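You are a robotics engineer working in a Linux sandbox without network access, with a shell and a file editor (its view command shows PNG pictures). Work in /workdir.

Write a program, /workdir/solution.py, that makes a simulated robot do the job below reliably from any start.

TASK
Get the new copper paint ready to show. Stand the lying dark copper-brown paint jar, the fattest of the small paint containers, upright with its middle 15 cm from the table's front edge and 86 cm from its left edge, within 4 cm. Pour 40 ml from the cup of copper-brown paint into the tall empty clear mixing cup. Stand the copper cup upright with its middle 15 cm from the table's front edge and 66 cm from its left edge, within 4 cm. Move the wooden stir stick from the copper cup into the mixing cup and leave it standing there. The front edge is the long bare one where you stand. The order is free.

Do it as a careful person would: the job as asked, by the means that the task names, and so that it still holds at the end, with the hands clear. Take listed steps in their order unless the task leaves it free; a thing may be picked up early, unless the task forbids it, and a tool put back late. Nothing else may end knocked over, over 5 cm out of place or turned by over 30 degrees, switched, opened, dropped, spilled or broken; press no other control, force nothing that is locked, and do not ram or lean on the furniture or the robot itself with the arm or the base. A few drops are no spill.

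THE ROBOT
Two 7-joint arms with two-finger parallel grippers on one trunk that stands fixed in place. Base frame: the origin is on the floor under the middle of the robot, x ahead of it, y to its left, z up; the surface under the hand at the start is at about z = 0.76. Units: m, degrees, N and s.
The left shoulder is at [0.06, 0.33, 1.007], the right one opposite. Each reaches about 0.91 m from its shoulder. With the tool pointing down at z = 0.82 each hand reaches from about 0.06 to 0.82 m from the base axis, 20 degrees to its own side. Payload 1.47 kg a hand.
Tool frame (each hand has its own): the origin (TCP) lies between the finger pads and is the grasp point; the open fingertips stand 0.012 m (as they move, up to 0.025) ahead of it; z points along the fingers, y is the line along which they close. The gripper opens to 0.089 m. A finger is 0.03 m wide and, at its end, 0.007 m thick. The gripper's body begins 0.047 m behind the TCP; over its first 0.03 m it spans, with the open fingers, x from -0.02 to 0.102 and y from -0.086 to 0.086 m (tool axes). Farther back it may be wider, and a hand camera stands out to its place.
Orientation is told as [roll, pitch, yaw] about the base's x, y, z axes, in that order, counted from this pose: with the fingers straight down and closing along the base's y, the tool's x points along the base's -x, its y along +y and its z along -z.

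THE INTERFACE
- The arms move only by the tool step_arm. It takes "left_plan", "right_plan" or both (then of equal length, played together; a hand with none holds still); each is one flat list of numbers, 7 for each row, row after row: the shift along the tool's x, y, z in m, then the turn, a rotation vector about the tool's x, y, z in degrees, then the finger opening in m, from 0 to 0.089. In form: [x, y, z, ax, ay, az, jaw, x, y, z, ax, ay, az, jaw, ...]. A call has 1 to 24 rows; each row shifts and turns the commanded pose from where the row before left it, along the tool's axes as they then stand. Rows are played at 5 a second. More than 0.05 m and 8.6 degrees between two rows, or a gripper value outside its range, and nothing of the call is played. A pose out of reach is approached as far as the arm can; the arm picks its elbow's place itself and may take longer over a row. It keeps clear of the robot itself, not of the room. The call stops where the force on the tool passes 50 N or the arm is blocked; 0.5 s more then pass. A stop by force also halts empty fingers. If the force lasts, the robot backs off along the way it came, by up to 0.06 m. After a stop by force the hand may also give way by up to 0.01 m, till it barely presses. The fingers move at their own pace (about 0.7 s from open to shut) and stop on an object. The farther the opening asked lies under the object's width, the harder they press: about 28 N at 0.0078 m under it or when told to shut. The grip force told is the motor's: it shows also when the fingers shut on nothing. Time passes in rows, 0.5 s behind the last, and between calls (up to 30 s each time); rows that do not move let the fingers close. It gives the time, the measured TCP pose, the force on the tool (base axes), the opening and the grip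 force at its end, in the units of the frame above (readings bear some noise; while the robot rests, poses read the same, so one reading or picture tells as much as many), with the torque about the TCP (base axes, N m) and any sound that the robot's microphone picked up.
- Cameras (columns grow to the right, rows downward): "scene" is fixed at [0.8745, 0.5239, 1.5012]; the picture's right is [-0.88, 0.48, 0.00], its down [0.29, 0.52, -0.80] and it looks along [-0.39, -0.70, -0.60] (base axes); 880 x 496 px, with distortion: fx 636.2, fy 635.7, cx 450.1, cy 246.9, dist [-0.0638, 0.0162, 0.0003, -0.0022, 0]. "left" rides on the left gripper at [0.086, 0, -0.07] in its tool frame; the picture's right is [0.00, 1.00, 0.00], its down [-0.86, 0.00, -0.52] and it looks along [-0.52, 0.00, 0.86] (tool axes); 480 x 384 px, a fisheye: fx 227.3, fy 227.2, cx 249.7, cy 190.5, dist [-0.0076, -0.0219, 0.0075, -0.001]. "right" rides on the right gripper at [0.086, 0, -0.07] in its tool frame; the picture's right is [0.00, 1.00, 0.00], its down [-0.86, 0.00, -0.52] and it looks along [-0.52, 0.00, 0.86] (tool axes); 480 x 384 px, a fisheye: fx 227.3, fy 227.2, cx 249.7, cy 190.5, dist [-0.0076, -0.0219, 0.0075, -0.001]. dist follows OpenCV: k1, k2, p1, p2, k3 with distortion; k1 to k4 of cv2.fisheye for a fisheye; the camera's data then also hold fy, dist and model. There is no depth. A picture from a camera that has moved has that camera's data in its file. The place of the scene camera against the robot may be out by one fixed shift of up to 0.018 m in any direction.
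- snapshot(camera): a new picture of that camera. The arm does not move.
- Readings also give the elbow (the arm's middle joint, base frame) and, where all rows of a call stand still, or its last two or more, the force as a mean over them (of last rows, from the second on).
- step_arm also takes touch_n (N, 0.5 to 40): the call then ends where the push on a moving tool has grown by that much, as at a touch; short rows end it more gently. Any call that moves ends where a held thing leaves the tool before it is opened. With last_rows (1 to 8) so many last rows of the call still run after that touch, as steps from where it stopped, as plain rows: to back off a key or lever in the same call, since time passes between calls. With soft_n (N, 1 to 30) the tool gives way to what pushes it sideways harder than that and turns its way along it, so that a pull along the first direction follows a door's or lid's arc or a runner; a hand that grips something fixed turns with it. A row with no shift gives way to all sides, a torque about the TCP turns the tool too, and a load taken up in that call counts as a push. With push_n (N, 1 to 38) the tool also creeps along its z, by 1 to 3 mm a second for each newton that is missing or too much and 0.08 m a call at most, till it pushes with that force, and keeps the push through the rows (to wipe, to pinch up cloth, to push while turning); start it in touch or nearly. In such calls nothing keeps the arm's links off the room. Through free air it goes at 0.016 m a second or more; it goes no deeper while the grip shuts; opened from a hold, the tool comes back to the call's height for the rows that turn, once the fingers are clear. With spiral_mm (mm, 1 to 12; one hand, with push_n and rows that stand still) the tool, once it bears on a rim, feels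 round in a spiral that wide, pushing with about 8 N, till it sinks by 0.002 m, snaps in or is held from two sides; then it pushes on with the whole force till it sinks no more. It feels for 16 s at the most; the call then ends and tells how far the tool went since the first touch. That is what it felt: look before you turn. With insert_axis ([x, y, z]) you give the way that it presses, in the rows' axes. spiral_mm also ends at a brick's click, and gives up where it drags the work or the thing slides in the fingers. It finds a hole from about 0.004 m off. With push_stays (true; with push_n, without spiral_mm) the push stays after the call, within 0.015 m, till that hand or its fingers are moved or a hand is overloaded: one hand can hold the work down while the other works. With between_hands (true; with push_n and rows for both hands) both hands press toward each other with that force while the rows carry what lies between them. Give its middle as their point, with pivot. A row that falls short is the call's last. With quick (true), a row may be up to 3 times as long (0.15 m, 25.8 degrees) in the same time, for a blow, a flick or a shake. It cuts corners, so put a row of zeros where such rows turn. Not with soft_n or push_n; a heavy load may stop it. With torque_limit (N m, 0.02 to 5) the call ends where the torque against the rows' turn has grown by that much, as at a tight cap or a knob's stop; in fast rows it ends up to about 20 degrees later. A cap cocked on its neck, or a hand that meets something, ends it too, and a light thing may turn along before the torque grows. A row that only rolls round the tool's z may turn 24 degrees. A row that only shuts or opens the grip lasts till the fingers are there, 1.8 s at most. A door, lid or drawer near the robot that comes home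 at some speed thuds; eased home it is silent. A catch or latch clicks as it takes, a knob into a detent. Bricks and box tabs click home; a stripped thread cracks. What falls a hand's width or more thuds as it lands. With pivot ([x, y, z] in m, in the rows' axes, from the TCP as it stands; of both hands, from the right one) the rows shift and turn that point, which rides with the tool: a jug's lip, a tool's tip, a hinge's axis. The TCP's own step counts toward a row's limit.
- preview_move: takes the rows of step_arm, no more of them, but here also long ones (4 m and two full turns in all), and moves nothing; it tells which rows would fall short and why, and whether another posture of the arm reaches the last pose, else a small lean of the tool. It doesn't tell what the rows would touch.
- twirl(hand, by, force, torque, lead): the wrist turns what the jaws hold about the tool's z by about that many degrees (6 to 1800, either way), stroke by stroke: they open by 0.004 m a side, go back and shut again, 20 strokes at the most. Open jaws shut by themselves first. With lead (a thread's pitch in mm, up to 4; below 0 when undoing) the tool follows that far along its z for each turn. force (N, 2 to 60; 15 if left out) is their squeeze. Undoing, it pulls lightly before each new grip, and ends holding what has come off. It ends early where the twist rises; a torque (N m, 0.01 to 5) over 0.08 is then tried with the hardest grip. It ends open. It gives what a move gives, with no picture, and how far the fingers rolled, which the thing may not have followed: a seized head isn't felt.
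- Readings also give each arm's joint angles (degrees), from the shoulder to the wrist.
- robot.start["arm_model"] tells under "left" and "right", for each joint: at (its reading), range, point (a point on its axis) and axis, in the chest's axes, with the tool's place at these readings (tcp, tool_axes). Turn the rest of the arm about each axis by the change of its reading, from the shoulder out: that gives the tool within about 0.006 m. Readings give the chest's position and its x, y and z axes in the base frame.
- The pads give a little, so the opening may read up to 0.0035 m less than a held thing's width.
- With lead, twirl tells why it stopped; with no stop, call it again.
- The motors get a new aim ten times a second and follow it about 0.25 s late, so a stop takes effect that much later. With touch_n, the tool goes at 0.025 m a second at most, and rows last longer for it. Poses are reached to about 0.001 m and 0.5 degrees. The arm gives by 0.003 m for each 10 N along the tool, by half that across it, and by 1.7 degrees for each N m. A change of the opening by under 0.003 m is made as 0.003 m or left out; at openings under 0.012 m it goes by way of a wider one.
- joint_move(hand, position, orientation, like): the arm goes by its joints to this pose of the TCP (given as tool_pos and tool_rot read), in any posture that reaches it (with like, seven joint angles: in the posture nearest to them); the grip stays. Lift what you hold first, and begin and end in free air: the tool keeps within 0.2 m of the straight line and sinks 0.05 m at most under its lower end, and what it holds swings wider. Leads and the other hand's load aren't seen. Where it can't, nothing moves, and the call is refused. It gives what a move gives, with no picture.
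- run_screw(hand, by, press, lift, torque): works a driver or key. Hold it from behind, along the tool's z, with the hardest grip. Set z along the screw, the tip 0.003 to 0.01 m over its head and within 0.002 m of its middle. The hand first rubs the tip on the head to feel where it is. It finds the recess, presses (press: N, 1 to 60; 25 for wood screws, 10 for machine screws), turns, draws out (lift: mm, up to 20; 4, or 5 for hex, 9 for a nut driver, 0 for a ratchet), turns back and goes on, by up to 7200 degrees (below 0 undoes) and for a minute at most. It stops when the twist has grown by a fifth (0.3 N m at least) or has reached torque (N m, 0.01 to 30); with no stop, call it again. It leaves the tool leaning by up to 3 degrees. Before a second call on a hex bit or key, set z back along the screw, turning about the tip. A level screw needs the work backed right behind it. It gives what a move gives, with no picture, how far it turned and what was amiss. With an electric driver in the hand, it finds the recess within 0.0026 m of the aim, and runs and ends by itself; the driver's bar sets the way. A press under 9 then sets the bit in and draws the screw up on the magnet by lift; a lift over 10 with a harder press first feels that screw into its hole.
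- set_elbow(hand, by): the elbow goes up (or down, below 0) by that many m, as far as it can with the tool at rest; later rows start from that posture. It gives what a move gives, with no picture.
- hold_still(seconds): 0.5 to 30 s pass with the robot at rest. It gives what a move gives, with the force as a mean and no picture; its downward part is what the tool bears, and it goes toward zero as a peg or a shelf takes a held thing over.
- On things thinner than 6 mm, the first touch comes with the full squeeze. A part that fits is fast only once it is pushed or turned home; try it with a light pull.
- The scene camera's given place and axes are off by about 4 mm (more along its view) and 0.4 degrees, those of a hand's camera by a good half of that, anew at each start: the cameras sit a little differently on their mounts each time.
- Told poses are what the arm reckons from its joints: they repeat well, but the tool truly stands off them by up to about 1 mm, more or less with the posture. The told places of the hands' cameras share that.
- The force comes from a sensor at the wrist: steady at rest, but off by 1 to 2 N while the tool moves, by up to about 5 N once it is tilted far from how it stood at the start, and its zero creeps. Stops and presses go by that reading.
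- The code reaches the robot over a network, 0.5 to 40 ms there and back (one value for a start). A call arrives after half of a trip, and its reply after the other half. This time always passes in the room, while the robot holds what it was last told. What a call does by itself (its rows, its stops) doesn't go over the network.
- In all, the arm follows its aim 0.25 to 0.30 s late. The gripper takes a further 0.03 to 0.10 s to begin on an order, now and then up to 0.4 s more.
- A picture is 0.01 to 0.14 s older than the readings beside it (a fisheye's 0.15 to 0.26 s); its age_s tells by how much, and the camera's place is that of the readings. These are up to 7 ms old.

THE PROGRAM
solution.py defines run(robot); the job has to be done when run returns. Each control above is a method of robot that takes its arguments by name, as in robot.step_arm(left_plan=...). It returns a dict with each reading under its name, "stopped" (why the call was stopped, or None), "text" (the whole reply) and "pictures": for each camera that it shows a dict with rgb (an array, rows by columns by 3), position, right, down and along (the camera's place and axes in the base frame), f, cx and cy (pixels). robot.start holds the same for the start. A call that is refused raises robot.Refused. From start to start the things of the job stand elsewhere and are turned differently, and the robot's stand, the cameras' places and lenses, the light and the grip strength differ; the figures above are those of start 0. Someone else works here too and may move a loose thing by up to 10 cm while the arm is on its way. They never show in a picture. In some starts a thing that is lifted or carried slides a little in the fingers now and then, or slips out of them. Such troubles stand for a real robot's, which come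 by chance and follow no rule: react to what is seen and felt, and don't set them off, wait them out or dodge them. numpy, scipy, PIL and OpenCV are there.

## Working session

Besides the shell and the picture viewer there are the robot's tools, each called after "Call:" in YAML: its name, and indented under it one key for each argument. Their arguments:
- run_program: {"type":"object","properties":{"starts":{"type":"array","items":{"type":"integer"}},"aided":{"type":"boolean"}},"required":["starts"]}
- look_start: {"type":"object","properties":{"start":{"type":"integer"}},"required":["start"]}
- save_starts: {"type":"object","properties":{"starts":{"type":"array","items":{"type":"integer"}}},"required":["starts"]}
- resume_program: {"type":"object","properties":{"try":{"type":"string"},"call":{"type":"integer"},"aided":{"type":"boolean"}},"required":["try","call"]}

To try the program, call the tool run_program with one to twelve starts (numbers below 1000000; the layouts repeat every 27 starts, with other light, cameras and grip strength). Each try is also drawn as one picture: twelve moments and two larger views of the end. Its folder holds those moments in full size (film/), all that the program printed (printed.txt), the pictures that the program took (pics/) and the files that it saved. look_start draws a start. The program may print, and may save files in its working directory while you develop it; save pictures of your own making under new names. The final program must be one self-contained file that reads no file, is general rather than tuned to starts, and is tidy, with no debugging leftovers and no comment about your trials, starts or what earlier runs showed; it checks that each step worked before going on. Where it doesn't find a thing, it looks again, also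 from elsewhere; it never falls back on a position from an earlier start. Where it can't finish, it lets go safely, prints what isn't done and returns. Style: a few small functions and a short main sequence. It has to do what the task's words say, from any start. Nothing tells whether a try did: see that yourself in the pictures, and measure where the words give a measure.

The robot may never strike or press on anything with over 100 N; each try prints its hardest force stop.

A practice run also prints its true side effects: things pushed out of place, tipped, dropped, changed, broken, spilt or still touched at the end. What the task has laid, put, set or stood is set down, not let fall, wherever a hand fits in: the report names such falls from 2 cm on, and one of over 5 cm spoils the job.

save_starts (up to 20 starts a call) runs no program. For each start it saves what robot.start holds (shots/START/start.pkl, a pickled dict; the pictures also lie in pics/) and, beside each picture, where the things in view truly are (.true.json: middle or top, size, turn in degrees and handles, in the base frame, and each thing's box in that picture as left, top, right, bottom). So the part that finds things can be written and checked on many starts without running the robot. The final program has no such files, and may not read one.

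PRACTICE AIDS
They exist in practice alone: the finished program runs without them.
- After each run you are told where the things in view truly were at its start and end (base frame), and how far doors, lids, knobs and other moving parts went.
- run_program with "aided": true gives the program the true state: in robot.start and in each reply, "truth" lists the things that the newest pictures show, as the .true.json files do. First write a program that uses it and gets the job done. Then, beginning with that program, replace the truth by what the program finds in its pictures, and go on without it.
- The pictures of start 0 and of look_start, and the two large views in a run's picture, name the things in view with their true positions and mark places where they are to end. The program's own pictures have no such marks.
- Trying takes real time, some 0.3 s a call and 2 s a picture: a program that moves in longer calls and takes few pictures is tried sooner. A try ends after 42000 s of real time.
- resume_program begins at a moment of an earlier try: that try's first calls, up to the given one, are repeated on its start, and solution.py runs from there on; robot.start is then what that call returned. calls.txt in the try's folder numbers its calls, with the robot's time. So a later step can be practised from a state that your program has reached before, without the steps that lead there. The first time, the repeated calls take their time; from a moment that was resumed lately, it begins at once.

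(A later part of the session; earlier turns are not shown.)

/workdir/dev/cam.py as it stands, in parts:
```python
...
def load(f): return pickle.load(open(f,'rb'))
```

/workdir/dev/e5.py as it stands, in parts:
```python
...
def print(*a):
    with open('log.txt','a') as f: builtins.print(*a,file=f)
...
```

View /workdir/v/a.png

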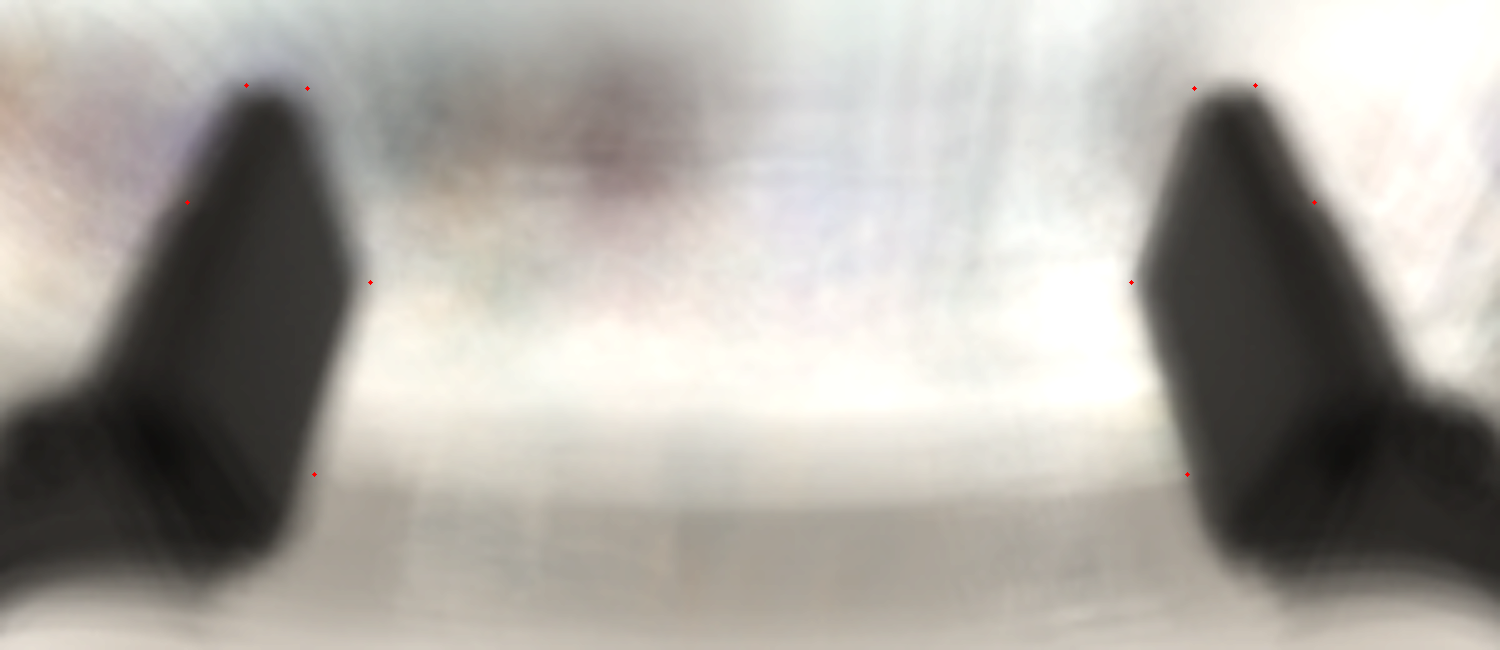

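```bash
cd /workdir; ls; cat dev/base.py; cat dev/e5.py; cat dev/cam.py
```

```text
dev
lg.py
mont.py
pics
pv.py
runs
shots
solution.py
start0
t.py
tab.py
v
import numpy as np, cv2, pickle, time
from scipy.spatial.transform import Rotation as Rot
DOWN = np.diag([-1.0, 1.0, -1.0])
UP=np.array([0,0,1.0])
def unit(v): return np.asarray(v,float)/np.linalg.norm(v)
def heading(deg): return np.array([np.cos(np.radians(deg)),np.sin(np.radians(deg)),0])
def turn(axis,deg): return Rot.from_rotvec(unit(axis)*np.radians(deg)).as_matrix()
def aim(head,lean=0):
    """camera side toward head; fingers lean from straight down toward head"""
    h=heading(head); a=np.radians(lean)
    z=h*np.sin(a)-UP*np.cos(a); x=h*np.cos(a)+UP*np.sin(a)
    return np.column_stack([x,np.cross(z,x),z])
class Arm:
    def __init__(s,robot,side):
        s.robot,s.side,s.r=robot,side,robot.start; s.jaw=min(0.089,robot.start[side+'_grip_width']+0.0005)
    def get(s,k): return np.array(s.r[s.side+'_'+k])
    @property
    def p(s): return s.get('tool_pos')
    @property
    def R(s): return Rot.from_euler('xyz',s.get('tool_rot'),degrees=True).as_matrix()@DOWN
    def follow(s,poses,**kw):
        p,R=s.p,s.R; rows=[]
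        for q,Q in poses:
            rows.append([*(R.T@(q-p)),*Rot.from_matrix(R.T@Q).as_rotvec(degrees=True),s.jaw]); p,R=q,Q
        for i in range(0,len(rows),24):
            s.r=s.robot.step_arm(**{s.side+'_plan':[float(v) for r in rows[i:i+24] for v in r]},**kw)
            if s.r['stopped']:
                print('STOP',s.side,s.r['stopped']); return s.r['stopped']
    def move(s,p=None,R=None,step=0.04,deg=8,**kw):
        p0,R0=s.p,s.R
        p=p0 if p is None else np.array(p,float); R=R0 if R is None else R
        w=Rot.from_matrix(R@R0.T).as_rotvec()
        n=int(max(1,np.ceil(np.linalg.norm(p-p0)/step),np.ceil(np.degrees(np.linalg.norm(w))/deg)))
        st=s.follow([(p0+(p-p0)*k/n,Rot.from_rotvec(w*k/n).as_matrix()@R0) for k in range(1,n+1)],**kw)
        print(f't={s.r["time"]} move',s.side,p.round(3),'err mm',((s.p-p)*1e3).round(1),'deg',np.degrees(Rot.from_matrix(R@s.R.T).magnitude()).round(1),'q',s.get('joint angles'),'F',s.get('force'),'w',s.get('grip_width'))
        return st
    def grip(s,w):
        s.jaw=w; s.follow([(s.p,s.R)]); print('grip',w,s.get('grip_width'),s.get('finger_force'),s.get('force')); return float(s.get('grip_width'))
    def jm(s,p,R,like=None):
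        kw={} if like is None else {'like':[float(v) for v in like]}
        s.r=s.robot.joint_move(hand=s.side,position=[float(v) for v in p],orientation=[float(v) for v in Rot.from_matrix(R@DOWN).as_euler('xyz',degrees=True)],**kw)
        print(f't={s.r["time"]} jm',s.side,s.p,s.get('joint angles'),s.r['stopped'])
N=[0]
def snap(robot,cam,tag=''):
    r=robot.snapshot(camera=cam); pic=r['pictures'][cam]
    pickle.dump(dict(pic,truth=r.get('truth'),reading={k:v for k,v in r.items() if k not in('pictures','truth','text')}),open(f'p{N[0]:02d}_{cam}{tag}.pkl','wb')); N[0]+=1
    return r
def thing(r,name):
    for t in r['truth']:
        if t['name']==name: return t
import builtins
def print(*a):
    with open('log.txt','a') as f: builtins.print(*a,file=f)
TABLE=0.76; RIM=0.851
SEEN={}
def note(r,tag):
    for t in r.get('truth') or []:
        if 'centre' in t and 'yaw' in t and 'riser' not in t['name'] and 'cap' not in t['name']:
            o=SEEN.get(t['name']); 
            if o and (np.linalg.norm(np.subtract(o['centre'],t['centre']))>0.0025): print('CHG',tag,t['name'],o['centre'],'->',t['centre'],t['yaw'],t.get('tilt'))
            SEEN[t['name']]=t
        elif 'cap' in t['name']: SEEN[t['name']]=t
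def look(a,tag):
    r=snap(a.robot,a.side,'_'+tag); note(r,tag); return r
def at(n): return np.array(SEEN[n]['centre'])
def inhand(a,n,tag):
    t=SEEN[n]; print('INHAND',tag,n,(a.R.T@(at(n)-a.p)*1e3).round(1),t['yaw'],t['tilt'],a.get('grip_width'))
CAM=np.array([0.086,0,-0.07])
def view(a,target,head,lean,height,back=0.0):
    R=aim(head,lean); a.move(np.r_[target[:2],height]-back*heading(head)-R@CAM,R)
def reach(side,p,R):
    d=np.array([0.06,0.33 if side=='left' else -0.33,1.007])-(p-0.247*R[:,2]); a=d@R[:,2]
    return np.hypot(a,np.linalg.norm(d-a*R[:,2])-0.076)
class Lost(Exception): pass
def ck(s):
    if s and 'left the tool' in s: raise Lost()
def stick(L,Rr):
    C,M,S='copper paint cup','empty mixing cup','copper stir stick'
    view(L,at(M),-45,25,1.04); look(L,'mix')
    view(L,at(C),-30,25,1.06); look(L,'cup')
    L.jaw=0.03; Rr.move(at(M)+heading(-110)*0.30+UP*0.14,aim(-110,-22))
    for i in range(3):
        cup,sc=at(C),at(S)
        ld=unit((sc-cup)*[1,1,0]); ax=ld*np.sin(np.radians(30))+UP*np.cos(np.radians(30)); wd=np.cross(ld,UP)
        if wd@heading(-30)<0: wd=-wd
        R=np.column_stack([wd,np.cross(-ax,wd),-ax]); g=sc+ax*0.072
        X=turn([0,1,0],20)
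        L.move(g+ax*0.06,R@X); look(L,'stickpre')
        if np.linalg.norm(at(S)-sc)<0.003: break
    L.move(g,step=0.015); look(L,'stickat'); L.grip(0.0); inhand(L,S,'grip')
    ck(L.move(g+ax*0.04+UP*0.085,step=0.02)); look(L,'stickup'); inhand(L,S,'up')
    ld2=heading(-120); ax2=ld2*np.sin(np.radians(29))+UP*np.cos(np.radians(29)); wd2=-np.cross(ld2,UP)
    R2=np.column_stack([wd2,np.cross(-ax2,wd2),-ax2])
    for i in range(3):
        mix=at(M); g2=mix+ld2*0.0195+UP*0.027+ax2*0.072
        ck(L.move(g2+ax2*0.04+UP*0.085,R2@X,step=0.025)); look(L,'stickover'); look(Rr,'stickside'); inhand(L,S,'over')
        if np.linalg.norm(at(M)-mix)<0.003: break
    ck(L.move(g2,step=0.015)); L.grip(0.02); L.move(g2+ax2*0.06,step=0.015); look(L,'stickrel')
def pour(L,Rr,goal):
    C,M='copper paint cup','empty mixing cup'
    L.jaw=0.089; L.move(L.p+[0,0.05,0.04],aim(-45,25)); view(L,at(M),-45,25,1.06); look(L,'mix2')
    Rr.jaw=0.089; G=aim(-105,-42); mix=at(M)
    Rr.move(mix+heading(-105)*0.15+UP*0.16,G); Rr.move(mix+heading(-105)*0.13+UP*0.04,G); Rr.move(mix+heading(-105)*0.085+UP*0.02,G); look(Rr,'gauge')
    view(L,at(C),-60,30,1.04); look(L,'cup2')
    H=-65; Rg=aim(H,63)
    for i in range(3):
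        cup=at(C); g=cup+UP*0.007-heading(H)*0.009
        L.move(g-Rg[:,2]*0.10+UP*0.06,Rg); L.move(g-Rg[:,2]*0.08,Rg); look(L,'cuppre')
        if np.linalg.norm(at(C)-cup)<0.003: break
    L.move(g,Rg,step=0.015); L.grip(0.072); L.grip(0.059); look(L,'cupheld'); inhand(L,C,'grip')
    ck(L.move(g+UP*0.012-heading(H)*0.015,step=0.01)); ck(L.move(g+UP*0.15-heading(H)*0.04,step=0.02))
    H=-80; Rp=aim(H,63); D=heading(H+90); mix=at(M)
    top=Rg.T@(cup+UP*0.045-g); lip=top+Rp.T@D*0.0355
    def pose(t):
        R=turn(np.cross(UP,D),t)@Rp; l=np.r_[mix[:2],RIM+np.interp(t,[0,40,62],[0.15,0.085,0.036])]-D*0.004-heading(H)*0.004
        return l-R@lip,R
    ck(L.move(*pose(0),step=0.02)); look(L,'cupover'); inhand(L,C,'over')
    ck(L.follow([pose(t) for t in range(3,46,3)]))
    t=45; seen=0
    while seen<5 and t<95:
        ck(L.follow([pose(t+1),pose(t+2),pose(t+3)])); t+=3; L.robot.hold_still(seconds=3)
        r=snap(L.robot,'right',f'_t{t}'); pic=r['pictures']['right']; d=np.r_[mix[:2],0.767]-pic['position']
        u=int(pic['cx']+pic['f']*(d@pic['right'])/(d@pic['along'])); v=int(pic['cy']+pic['f']*(d@pic['down'])/(d@pic['along']))
        c=pic['rgb'][v-5:v+5,u-18:u+18].astype(float); red=np.percentile((c[...,0]-c[...,1])/c.sum(-1),60)
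        seen+=red>0.07
        th=thing(r,C); print('POUR',t,round(red,3),th and th['tilt'],L.get('joint angles'),np.linalg.norm(L.p-pose(t)[0]).round(4))
    look(L,'pouring'); inhand(L,C,'pouring'); snap(L.robot,'scene','_pouring')
    ck(L.follow([pose(a) for a in range(t-3,-1,-3)])); look(Rr,'poured'); look(L,'cupback'); inhand(L,C,'back')
    R=aim(-105,63); g=np.r_[goal,RIM-0.002]-R@top
    ck(L.move(g+UP*0.13,R,step=0.02)); ck(L.move(g+UP*0.02,step=0.02)); look(L,'cupdown'); inhand(L,C,'down')
    L.move(g-UP*0.006,step=0.003,touch_n=3); L.grip(0.089); L.move(g-R[:,2]*0.08); L.move(L.p+UP*0.1,aim(-90,35)); look(L,'cupset')
def jar(L,Rr,goal):
    J='copper paint jar'
    view(Rr,at(J),5,28,1.06,0.03); look(Rr,'jar')
    Rr.jaw=0.056
    for i in range(3):
        j=at(J); h=SEEN[J]['yaw']+90
        for lean in range(8,40,2):
            R=aim(h,lean); g=j+heading(h)*0.012-UP*0.004-R[:,2]*0.022
            if reach('right',g,R)<0.628: break
        if i: Rr.move(Rr.p+UP*0.08)
        Rr.move(g+UP*0.14,aim(h,lean+6)); Rr.move(g+UP*0.055,aim(h,lean+1)); look(Rr,'jarpre')
        if np.linalg.norm(at(J)-j)<0.003: break
    side=heading(h-90)
    Rr.move(g+UP*0.018+side*0.002,R,step=0.01); Rr.move(g+side*0.004,R,step=0.004); look(Rr,'jarat'); Rr.grip(0.04); inhand(Rr,J,'grip')
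    ck(Rr.move(g+UP*0.05,aim(h,lean+1),step=0.015)); 
    ck(Rr.move(g+UP*0.16,aim(h,lean+6),step=0.025)); look(Rr,'jarup'); inhand(Rr,J,'up')
    off=R.T@(j+side*0.004-g); H=105; R=aim(H,lean); w=np.r_[goal+[0.06,-0.12],TABLE+0.025]; g=w-R@off
    ck(Rr.move(np.r_[w[0]+0.12,w[1],Rr.p[2]],aim(h+40,lean),step=0.03))
    ck(Rr.move(g+UP*0.1,R,step=0.03)); ck(Rr.move(g+UP*0.012,step=0.025)); look(Rr,'jarlow'); inhand(Rr,J,'low')
    Rr.move(g-UP*0.005,step=0.003,touch_n=4); Rr.grip(0.06)
    R2=aim(H,-36); g2=w+heading(H)*0.008+UP*0.009
    Rr.move(g2,R2,deg=5); look(Rr,'jarre'); Rr.grip(0.04); inhand(Rr,J,'regrip'); off=R2.T@(w-g2)
    ck(Rr.move(g2+UP*0.06,step=0.02)); R3=aim(H,54); g3=np.r_[goal,TABLE+0.049]-R3@off
    ck(Rr.move(g3+UP*0.04,R3,deg=6)); ck(Rr.move(g3+UP*0.015,step=0.02)); look(Rr,'jarstand'); inhand(Rr,J,'stand')
    Rr.move(g3-UP*0.008,step=0.003,touch_n=4); Rr.grip(0.089); Rr.move(Rr.p-R3[:,2]*0.08); Rr.move(Rr.p+UP*0.08,aim(90,35)); look(Rr,'jarset')
def run(robot):
    L,Rr=Arm(robot,'left'),Arm(robot,'right'); note(robot.start,'start')
    tab=np.array(thing(robot.start,'bare table front')['top'][:2])
    LP,RP=([0.40,0.48,1.12],aim(0,10)),([0.40,-0.40,1.12],aim(0,10))
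    L.jm(*LP,[0,-20,0,110,0,90,0]); Rr.jm(*RP,[0,-20,0,110,0,90,0])
    look(L,'park'); look(Rr,'park')
    L.move([0.55,0.05,1.08],aim(-15,28)); look(L,'survey')
    for f,args in((stick,()),(pour,(tab+[0.023,0.25],)),(jar,(tab+[0.023,0.05],))):
        try: f(L,Rr,*args)
        except Lost:
            robot.hold_still(seconds=3); print('LOST in',f.__name__); note(snap(robot,'scene','_lost'),'lost'); look(L,'lost'); look(Rr,'lost')
        if f is pour:
            L.jaw=0.089; L.move(L.p+UP*0.05); L.move(*LP); Rr.move(Rr.p+heading(-105)*0.05+UP*0.03);Rr.move(Rr.p+UP*0.15); Rr.move([0.55,-0.2,1.08],aim(5,28)); look(Rr,'survey')
import numpy as np, cv2, pickle
def project(pic,P):
    d=np.asarray(P,float)-pic['position']
    x,y,z=d@pic['right'],d@pic['down'],d@pic['along']; k=pic['dist']
    if pic['model']=='fisheye':
        r=np.hypot(x,y)+1e-12; t=np.arctan2(r,z); s=t*(1+k[0]*t**2+k[1]*t**4+k[2]*t**6+k[3]*t**8)/r
        u,v=x*s,y*s
    else:
        x,y=x/z,y/z; r=x*x+y*y; s=1+k[0]*r+k[1]*r*r+k[4]*r**3
        u=x*s+2*k[2]*x*y+k[3]*(r+2*x*x); v=y*s+k[2]*(r+2*y*y)+2*k[3]*x*y
    return np.stack([pic['cx']+pic['f']*u,pic['cy']+pic['fy']*v],-1)
def sample(pic,P,img=None):
    uv=project(pic,P).astype(np.float32)
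    return cv2.remap(pic['rgb'] if img is None else img,uv[...,0],uv[...,1],cv2.INTER_CUBIC)
def plane(pic,o,a,b,ra,rb,res):
    A,B=np.meshgrid(np.arange(ra[0],ra[1],res),np.arange(rb[0],rb[1],res))
    return sample(pic,np.asarray(o)+A[...,None]*np.asarray(a)+B[...,None]*np.asarray(b))
def gridded(im,ra,rb,res,step=0.01):
    im=np.ascontiguousarray(im[...,::-1]); o=im.copy()
    for v in np.arange(np.ceil(ra[0]/step),ra[1]/step):
        x=int(round((v*step-ra[0])/res)); cv2.line(o,(x,0),(x,im.shape[0]),(0,255,0) if v else (0,0,255),1); cv2.putText(im,f'{v*step*1000:.0f}',(x+1,10),0,0.35,(255,0,0))
    for v in np.arange(np.ceil(rb[0]/step),rb[1]/step):
        y=int(round((v*step-rb[0])/res)); cv2.line(o,(0,y),(im.shape[1],y),(0,255,0) if v else (0,0,255),1); cv2.putText(im,f'{v*step*1000:.0f}',(0,y-1),0,0.35,(255,0,0))
    return cv2.addWeighted(im,0.8,o,0.2,0)
def load(f): return pickle.load(open(f,'rb'))
```

```bash
cd /workdir; cat mont.py pv.py lg.py; ls runs; ls runs/009_start1; nproc; free -g; python -c "import cv2,scipy,numpy;print(cv2.__version__,scipy.__version__,numpy.__version__)"
```

```text
import sys,cv2,numpy as np
def mont(files,cols,out,scale=1.0):
    ims=[cv2.imread(f) if isinstance(f,str) else f for f in files]
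    ims=[cv2.resize(i,None,fx=scale,fy=scale,interpolation=cv2.INTER_CUBIC if scale>1 else cv2.INTER_AREA) for i in ims]
    h=max(i.shape[0] for i in ims);w=max(i.shape[1] for i in ims)
    rows=(len(ims)+cols-1)//cols
    M=np.zeros((rows*h,cols*w,3),np.uint8)
    for k,i in enumerate(ims):
        r,c=divmod(k,cols);M[r*h:r*h+i.shape[0],c*w:c*w+i.shape[1]]=i
    cv2.imwrite(out,M)
if __name__=='__main__':
    mont(sys.argv[4:],int(sys.argv[2]),sys.argv[1],float(sys.argv[3]))
import sys,pickle,glob,cv2,numpy as np,os
from mont import mont
out,cols,scale=sys.argv[1],int(sys.argv[2]),float(sys.argv[3])
ims=[]
for f in sys.argv[4:]:
    im=np.ascontiguousarray(pickle.load(open(f,'rb'))['rgb'][...,::-1]) if f.endswith('pkl') else cv2.imread(f)
    if im.shape[1]>500 and cols>2: im=cv2.resize(im,(480,270),interpolation=cv2.INTER_AREA)
    cv2.putText(im,f.replace('runs/','').replace('pics/','')[:-4],(2,14),0,0.5,(0,255,255),1); ims.append(im)
mont(ims,cols,out,scale)
import sys,re
for f in sys.argv[2:]:
    print('==',f)
    for l in open(f+'/log.txt'):
        m=re.search(r'err mm \[(.*?)\]',l)
        if m:
            if max(abs(float(v)) for v in m.group(1).split())>9: print(l[:170].strip())
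        elif re.search(sys.argv[1],l): print(l[:150].strip())
002_start1
004_start0
005_start0
006_start0
007_start3
008_start0
009_start1
009_start10
009_start2
009_start22
009_start25
009_start3
009_start4
009_start5
009_start6
009_start7
009_start8
009_start9
calls.txt
film
film.png
log.txt
p00_left_park.pkl
p01_right_park.pkl
p02_left_survey.pkl
p03_left_mix.pkl
p04_left_cup.pkl
p05_left_stickpre.pkl
p06_left_stickat.pkl
p07_left_stickup.pkl
p08_left_stickover.pkl
p09_right_stickside.pkl
p10_left_stickrel.pkl
p11_left_mix2.pkl
p12_right_gauge.pkl
p13_left_cup2.pkl
p14_left_cuppre.pkl
p15_left_cupheld.pkl
p16_left_cupover.pkl
p17_right_t48.pkl
p18_right_t51.pkl
p19_right_t54.pkl
p20_right_t57.pkl
p21_right_t60.pkl
p22_right_t63.pkl
p23_right_t66.pkl
p24_right_t69.pkl
p25_right_t72.pkl
p26_right_t75.pkl
p27_left_pouring.pkl
p28_scene_pouring.pkl
p29_right_poured.pkl
p30_left_cupback.pkl
p31_left_cupdown.pkl
p32_left_cupset.pkl
p33_right_survey.pkl
p34_right_jar.pkl
p35_right_jarpre.pkl
p36_right_jarat.pkl
p37_right_jarup.pkl
p38_right_jarlow.pkl
p39_right_jarre.pkl
p40_right_jarstand.pkl
p41_right_jarset.pkl
pics
printed.txt
solution.py
2
               total        used        free      shared  buff/cache   available
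Mem:               3           0           3           0           0           3
Swap:              0           0           0
4.12.0 1.16.1 2.3.5
```

```bash
cd /workdir; D=runs/009_start1; python pv.py v/a.png 4 1 $D/p00*.pkl $D/p01*.pkl $D/p02*.pkl $D/p03*.pkl $D/p04*.pkl $D/p05*.pkl $D/p06*.pkl $D/p07*.pkl $D/p08*.pkl $D/p09*.pkl $D/p10*.pkl $D/p11*.pkl; python pv.py v/b.png 4 1 $D/p12*.pkl $D/p13*.pkl $D/p14*.pkl $D/p15*.pkl $D/p16*.pkl $D/p27*.pkl $D/p29*.pkl $D/p30*.pkl $D/p31*.pkl $D/p32*.pkl $D/p33*.pkl $D/p34*.pkl; python -c "
import pickle
p=pickle.load(open('$D/p02_left_survey.pkl','rb'))
print({k:v for k,v in p.items() if k not in ('rgb','truth')})
for t in p['truth']: print(t)
"
```

```text
{'position': array([0.5914, 0.0398, 1.1827]), 'right': array([-0.2572, -0.9664, -0.0012]), 'down': array([-0.9649,  0.2568,  0.0555]), 'along': array([-0.0533,  0.0155, -0.9984]), 'f': 227.3, 'cx': 249.7, 'cy': 190.5, 'fy': 227.2, 'dist': array([-0.0076, -0.0219,  0.0075, -0.001 ]), 'model': 'fisheye', 'age_s': 0.25, 'reading': {'stopped': None, 'taken': ''}}
{'name': 'copper paint jar', 'centre': [0.792, -0.192, 0.787], 'size': [0.051, 0.05, 0.098], 'yaw': -88.0, 'tilt': 90, 'foot_top_z': [0.762, 0.812]}
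{'name': 'bare table front', 'top': [0.317, -0.2, 0.76], 'size': [1.7, 0.22], 'yaw': -90.0}
{'name': 'copper paint cup', 'centre': [0.669, 0.055, 0.806], 'size': [0.073, 0.073, 0.088], 'yaw': -90.0, 'tilt': 0, 'foot_top_z': [0.762, 0.85]}
{'name': 'empty mixing cup', 'centre': [0.51, -0.058, 0.806], 'size': [0.073, 0.071, 0.088], 'yaw': 54.0, 'tilt': 0, 'foot_top_z': [0.762, 0.85]}
{'name': 'copper stir stick', 'centre': [0.666, 0.074, 0.831], 'size': [0.018, 0.002, 0.15], 'yaw': -169.0, 'tilt': 30, 'foot_top_z': [0.766, 0.896]}
{'name': 'cup pour', 'top': [0.51, -0.058, 0.766], 'size': [0.033, 0.033], 'yaw': 54.0}
{'name': 'teal stir stick', 'centre': [0.673, -0.026, 0.831], 'size': [0.018, 0.002, 0.15], 'yaw': 176.0, 'tilt': 30, 'foot_top_z': [0.766, 0.896]}
{'name': 'teal paint cup', 'centre': [0.671, -0.046, 0.806], 'size': [0.073, 0.073, 0.088], 'yaw': -90.0, 'tilt': 0, 'foot_top_z': [0.762, 0.85]}
{'name': 'violet stir stick', 'centre': [0.683, -0.126, 0.831], 'size': [0.018, 0.002, 0.15], 'yaw': 161.0, 'tilt': 30, 'foot_top_z': [0.766, 0.896]}
{'name': 'violet paint cup', 'centre': [0.676, -0.144, 0.806], 'size': [0.073, 0.073, 0.088], 'yaw': -90.0, 'tilt': 0, 'foot_top_z': [0.762, 0.85]}
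{'name': 'berry stir stick', 'centre': [0.673, -0.219, 0.831], 'size': [0.018, 0.002, 0.15], 'yaw': -171.0, 'tilt': 30, 'foot_top_z': [0.766, 0.896]}
{'name': 'teal paint bottle', 'centre': [0.804, -0.04, 0.778], 'size': [0.033, 0.033, 0.096], 'yaw': -88.0, 'tilt': 90, 'foot_top_z': [0.761, 0.795]}
{'name': 'white stir stick', 'centre': [0.673, -0.447, 0.825], 'size': [0.018, 0.002, 0.15], 'yaw': -103.0, 'tilt': 39, 'foot_top_z': [0.766, 0.883]}
{'name': 'gold stir stick', 'centre': [0.681, -0.311, 0.831], 'size': [0.018, 0.002, 0.15], 'yaw': -173.0, 'tilt': 30, 'foot_top_z': [0.766, 0.896]}
{'name': 'small riser cup', 'centre': [0.57, 0.35, 0.788], 'size': [0.049, 0.047, 0.044], 'yaw': -90.0, 'tilt': 180, 'foot_top_z': [0.766, 0.81]}
{'name': 'berry paint cup', 'centre': [0.676, -0.239, 0.806], 'size': [0.073, 0.073, 0.088], 'yaw': -90.0, 'tilt': 0, 'foot_top_z': [0.762, 0.85]}
```

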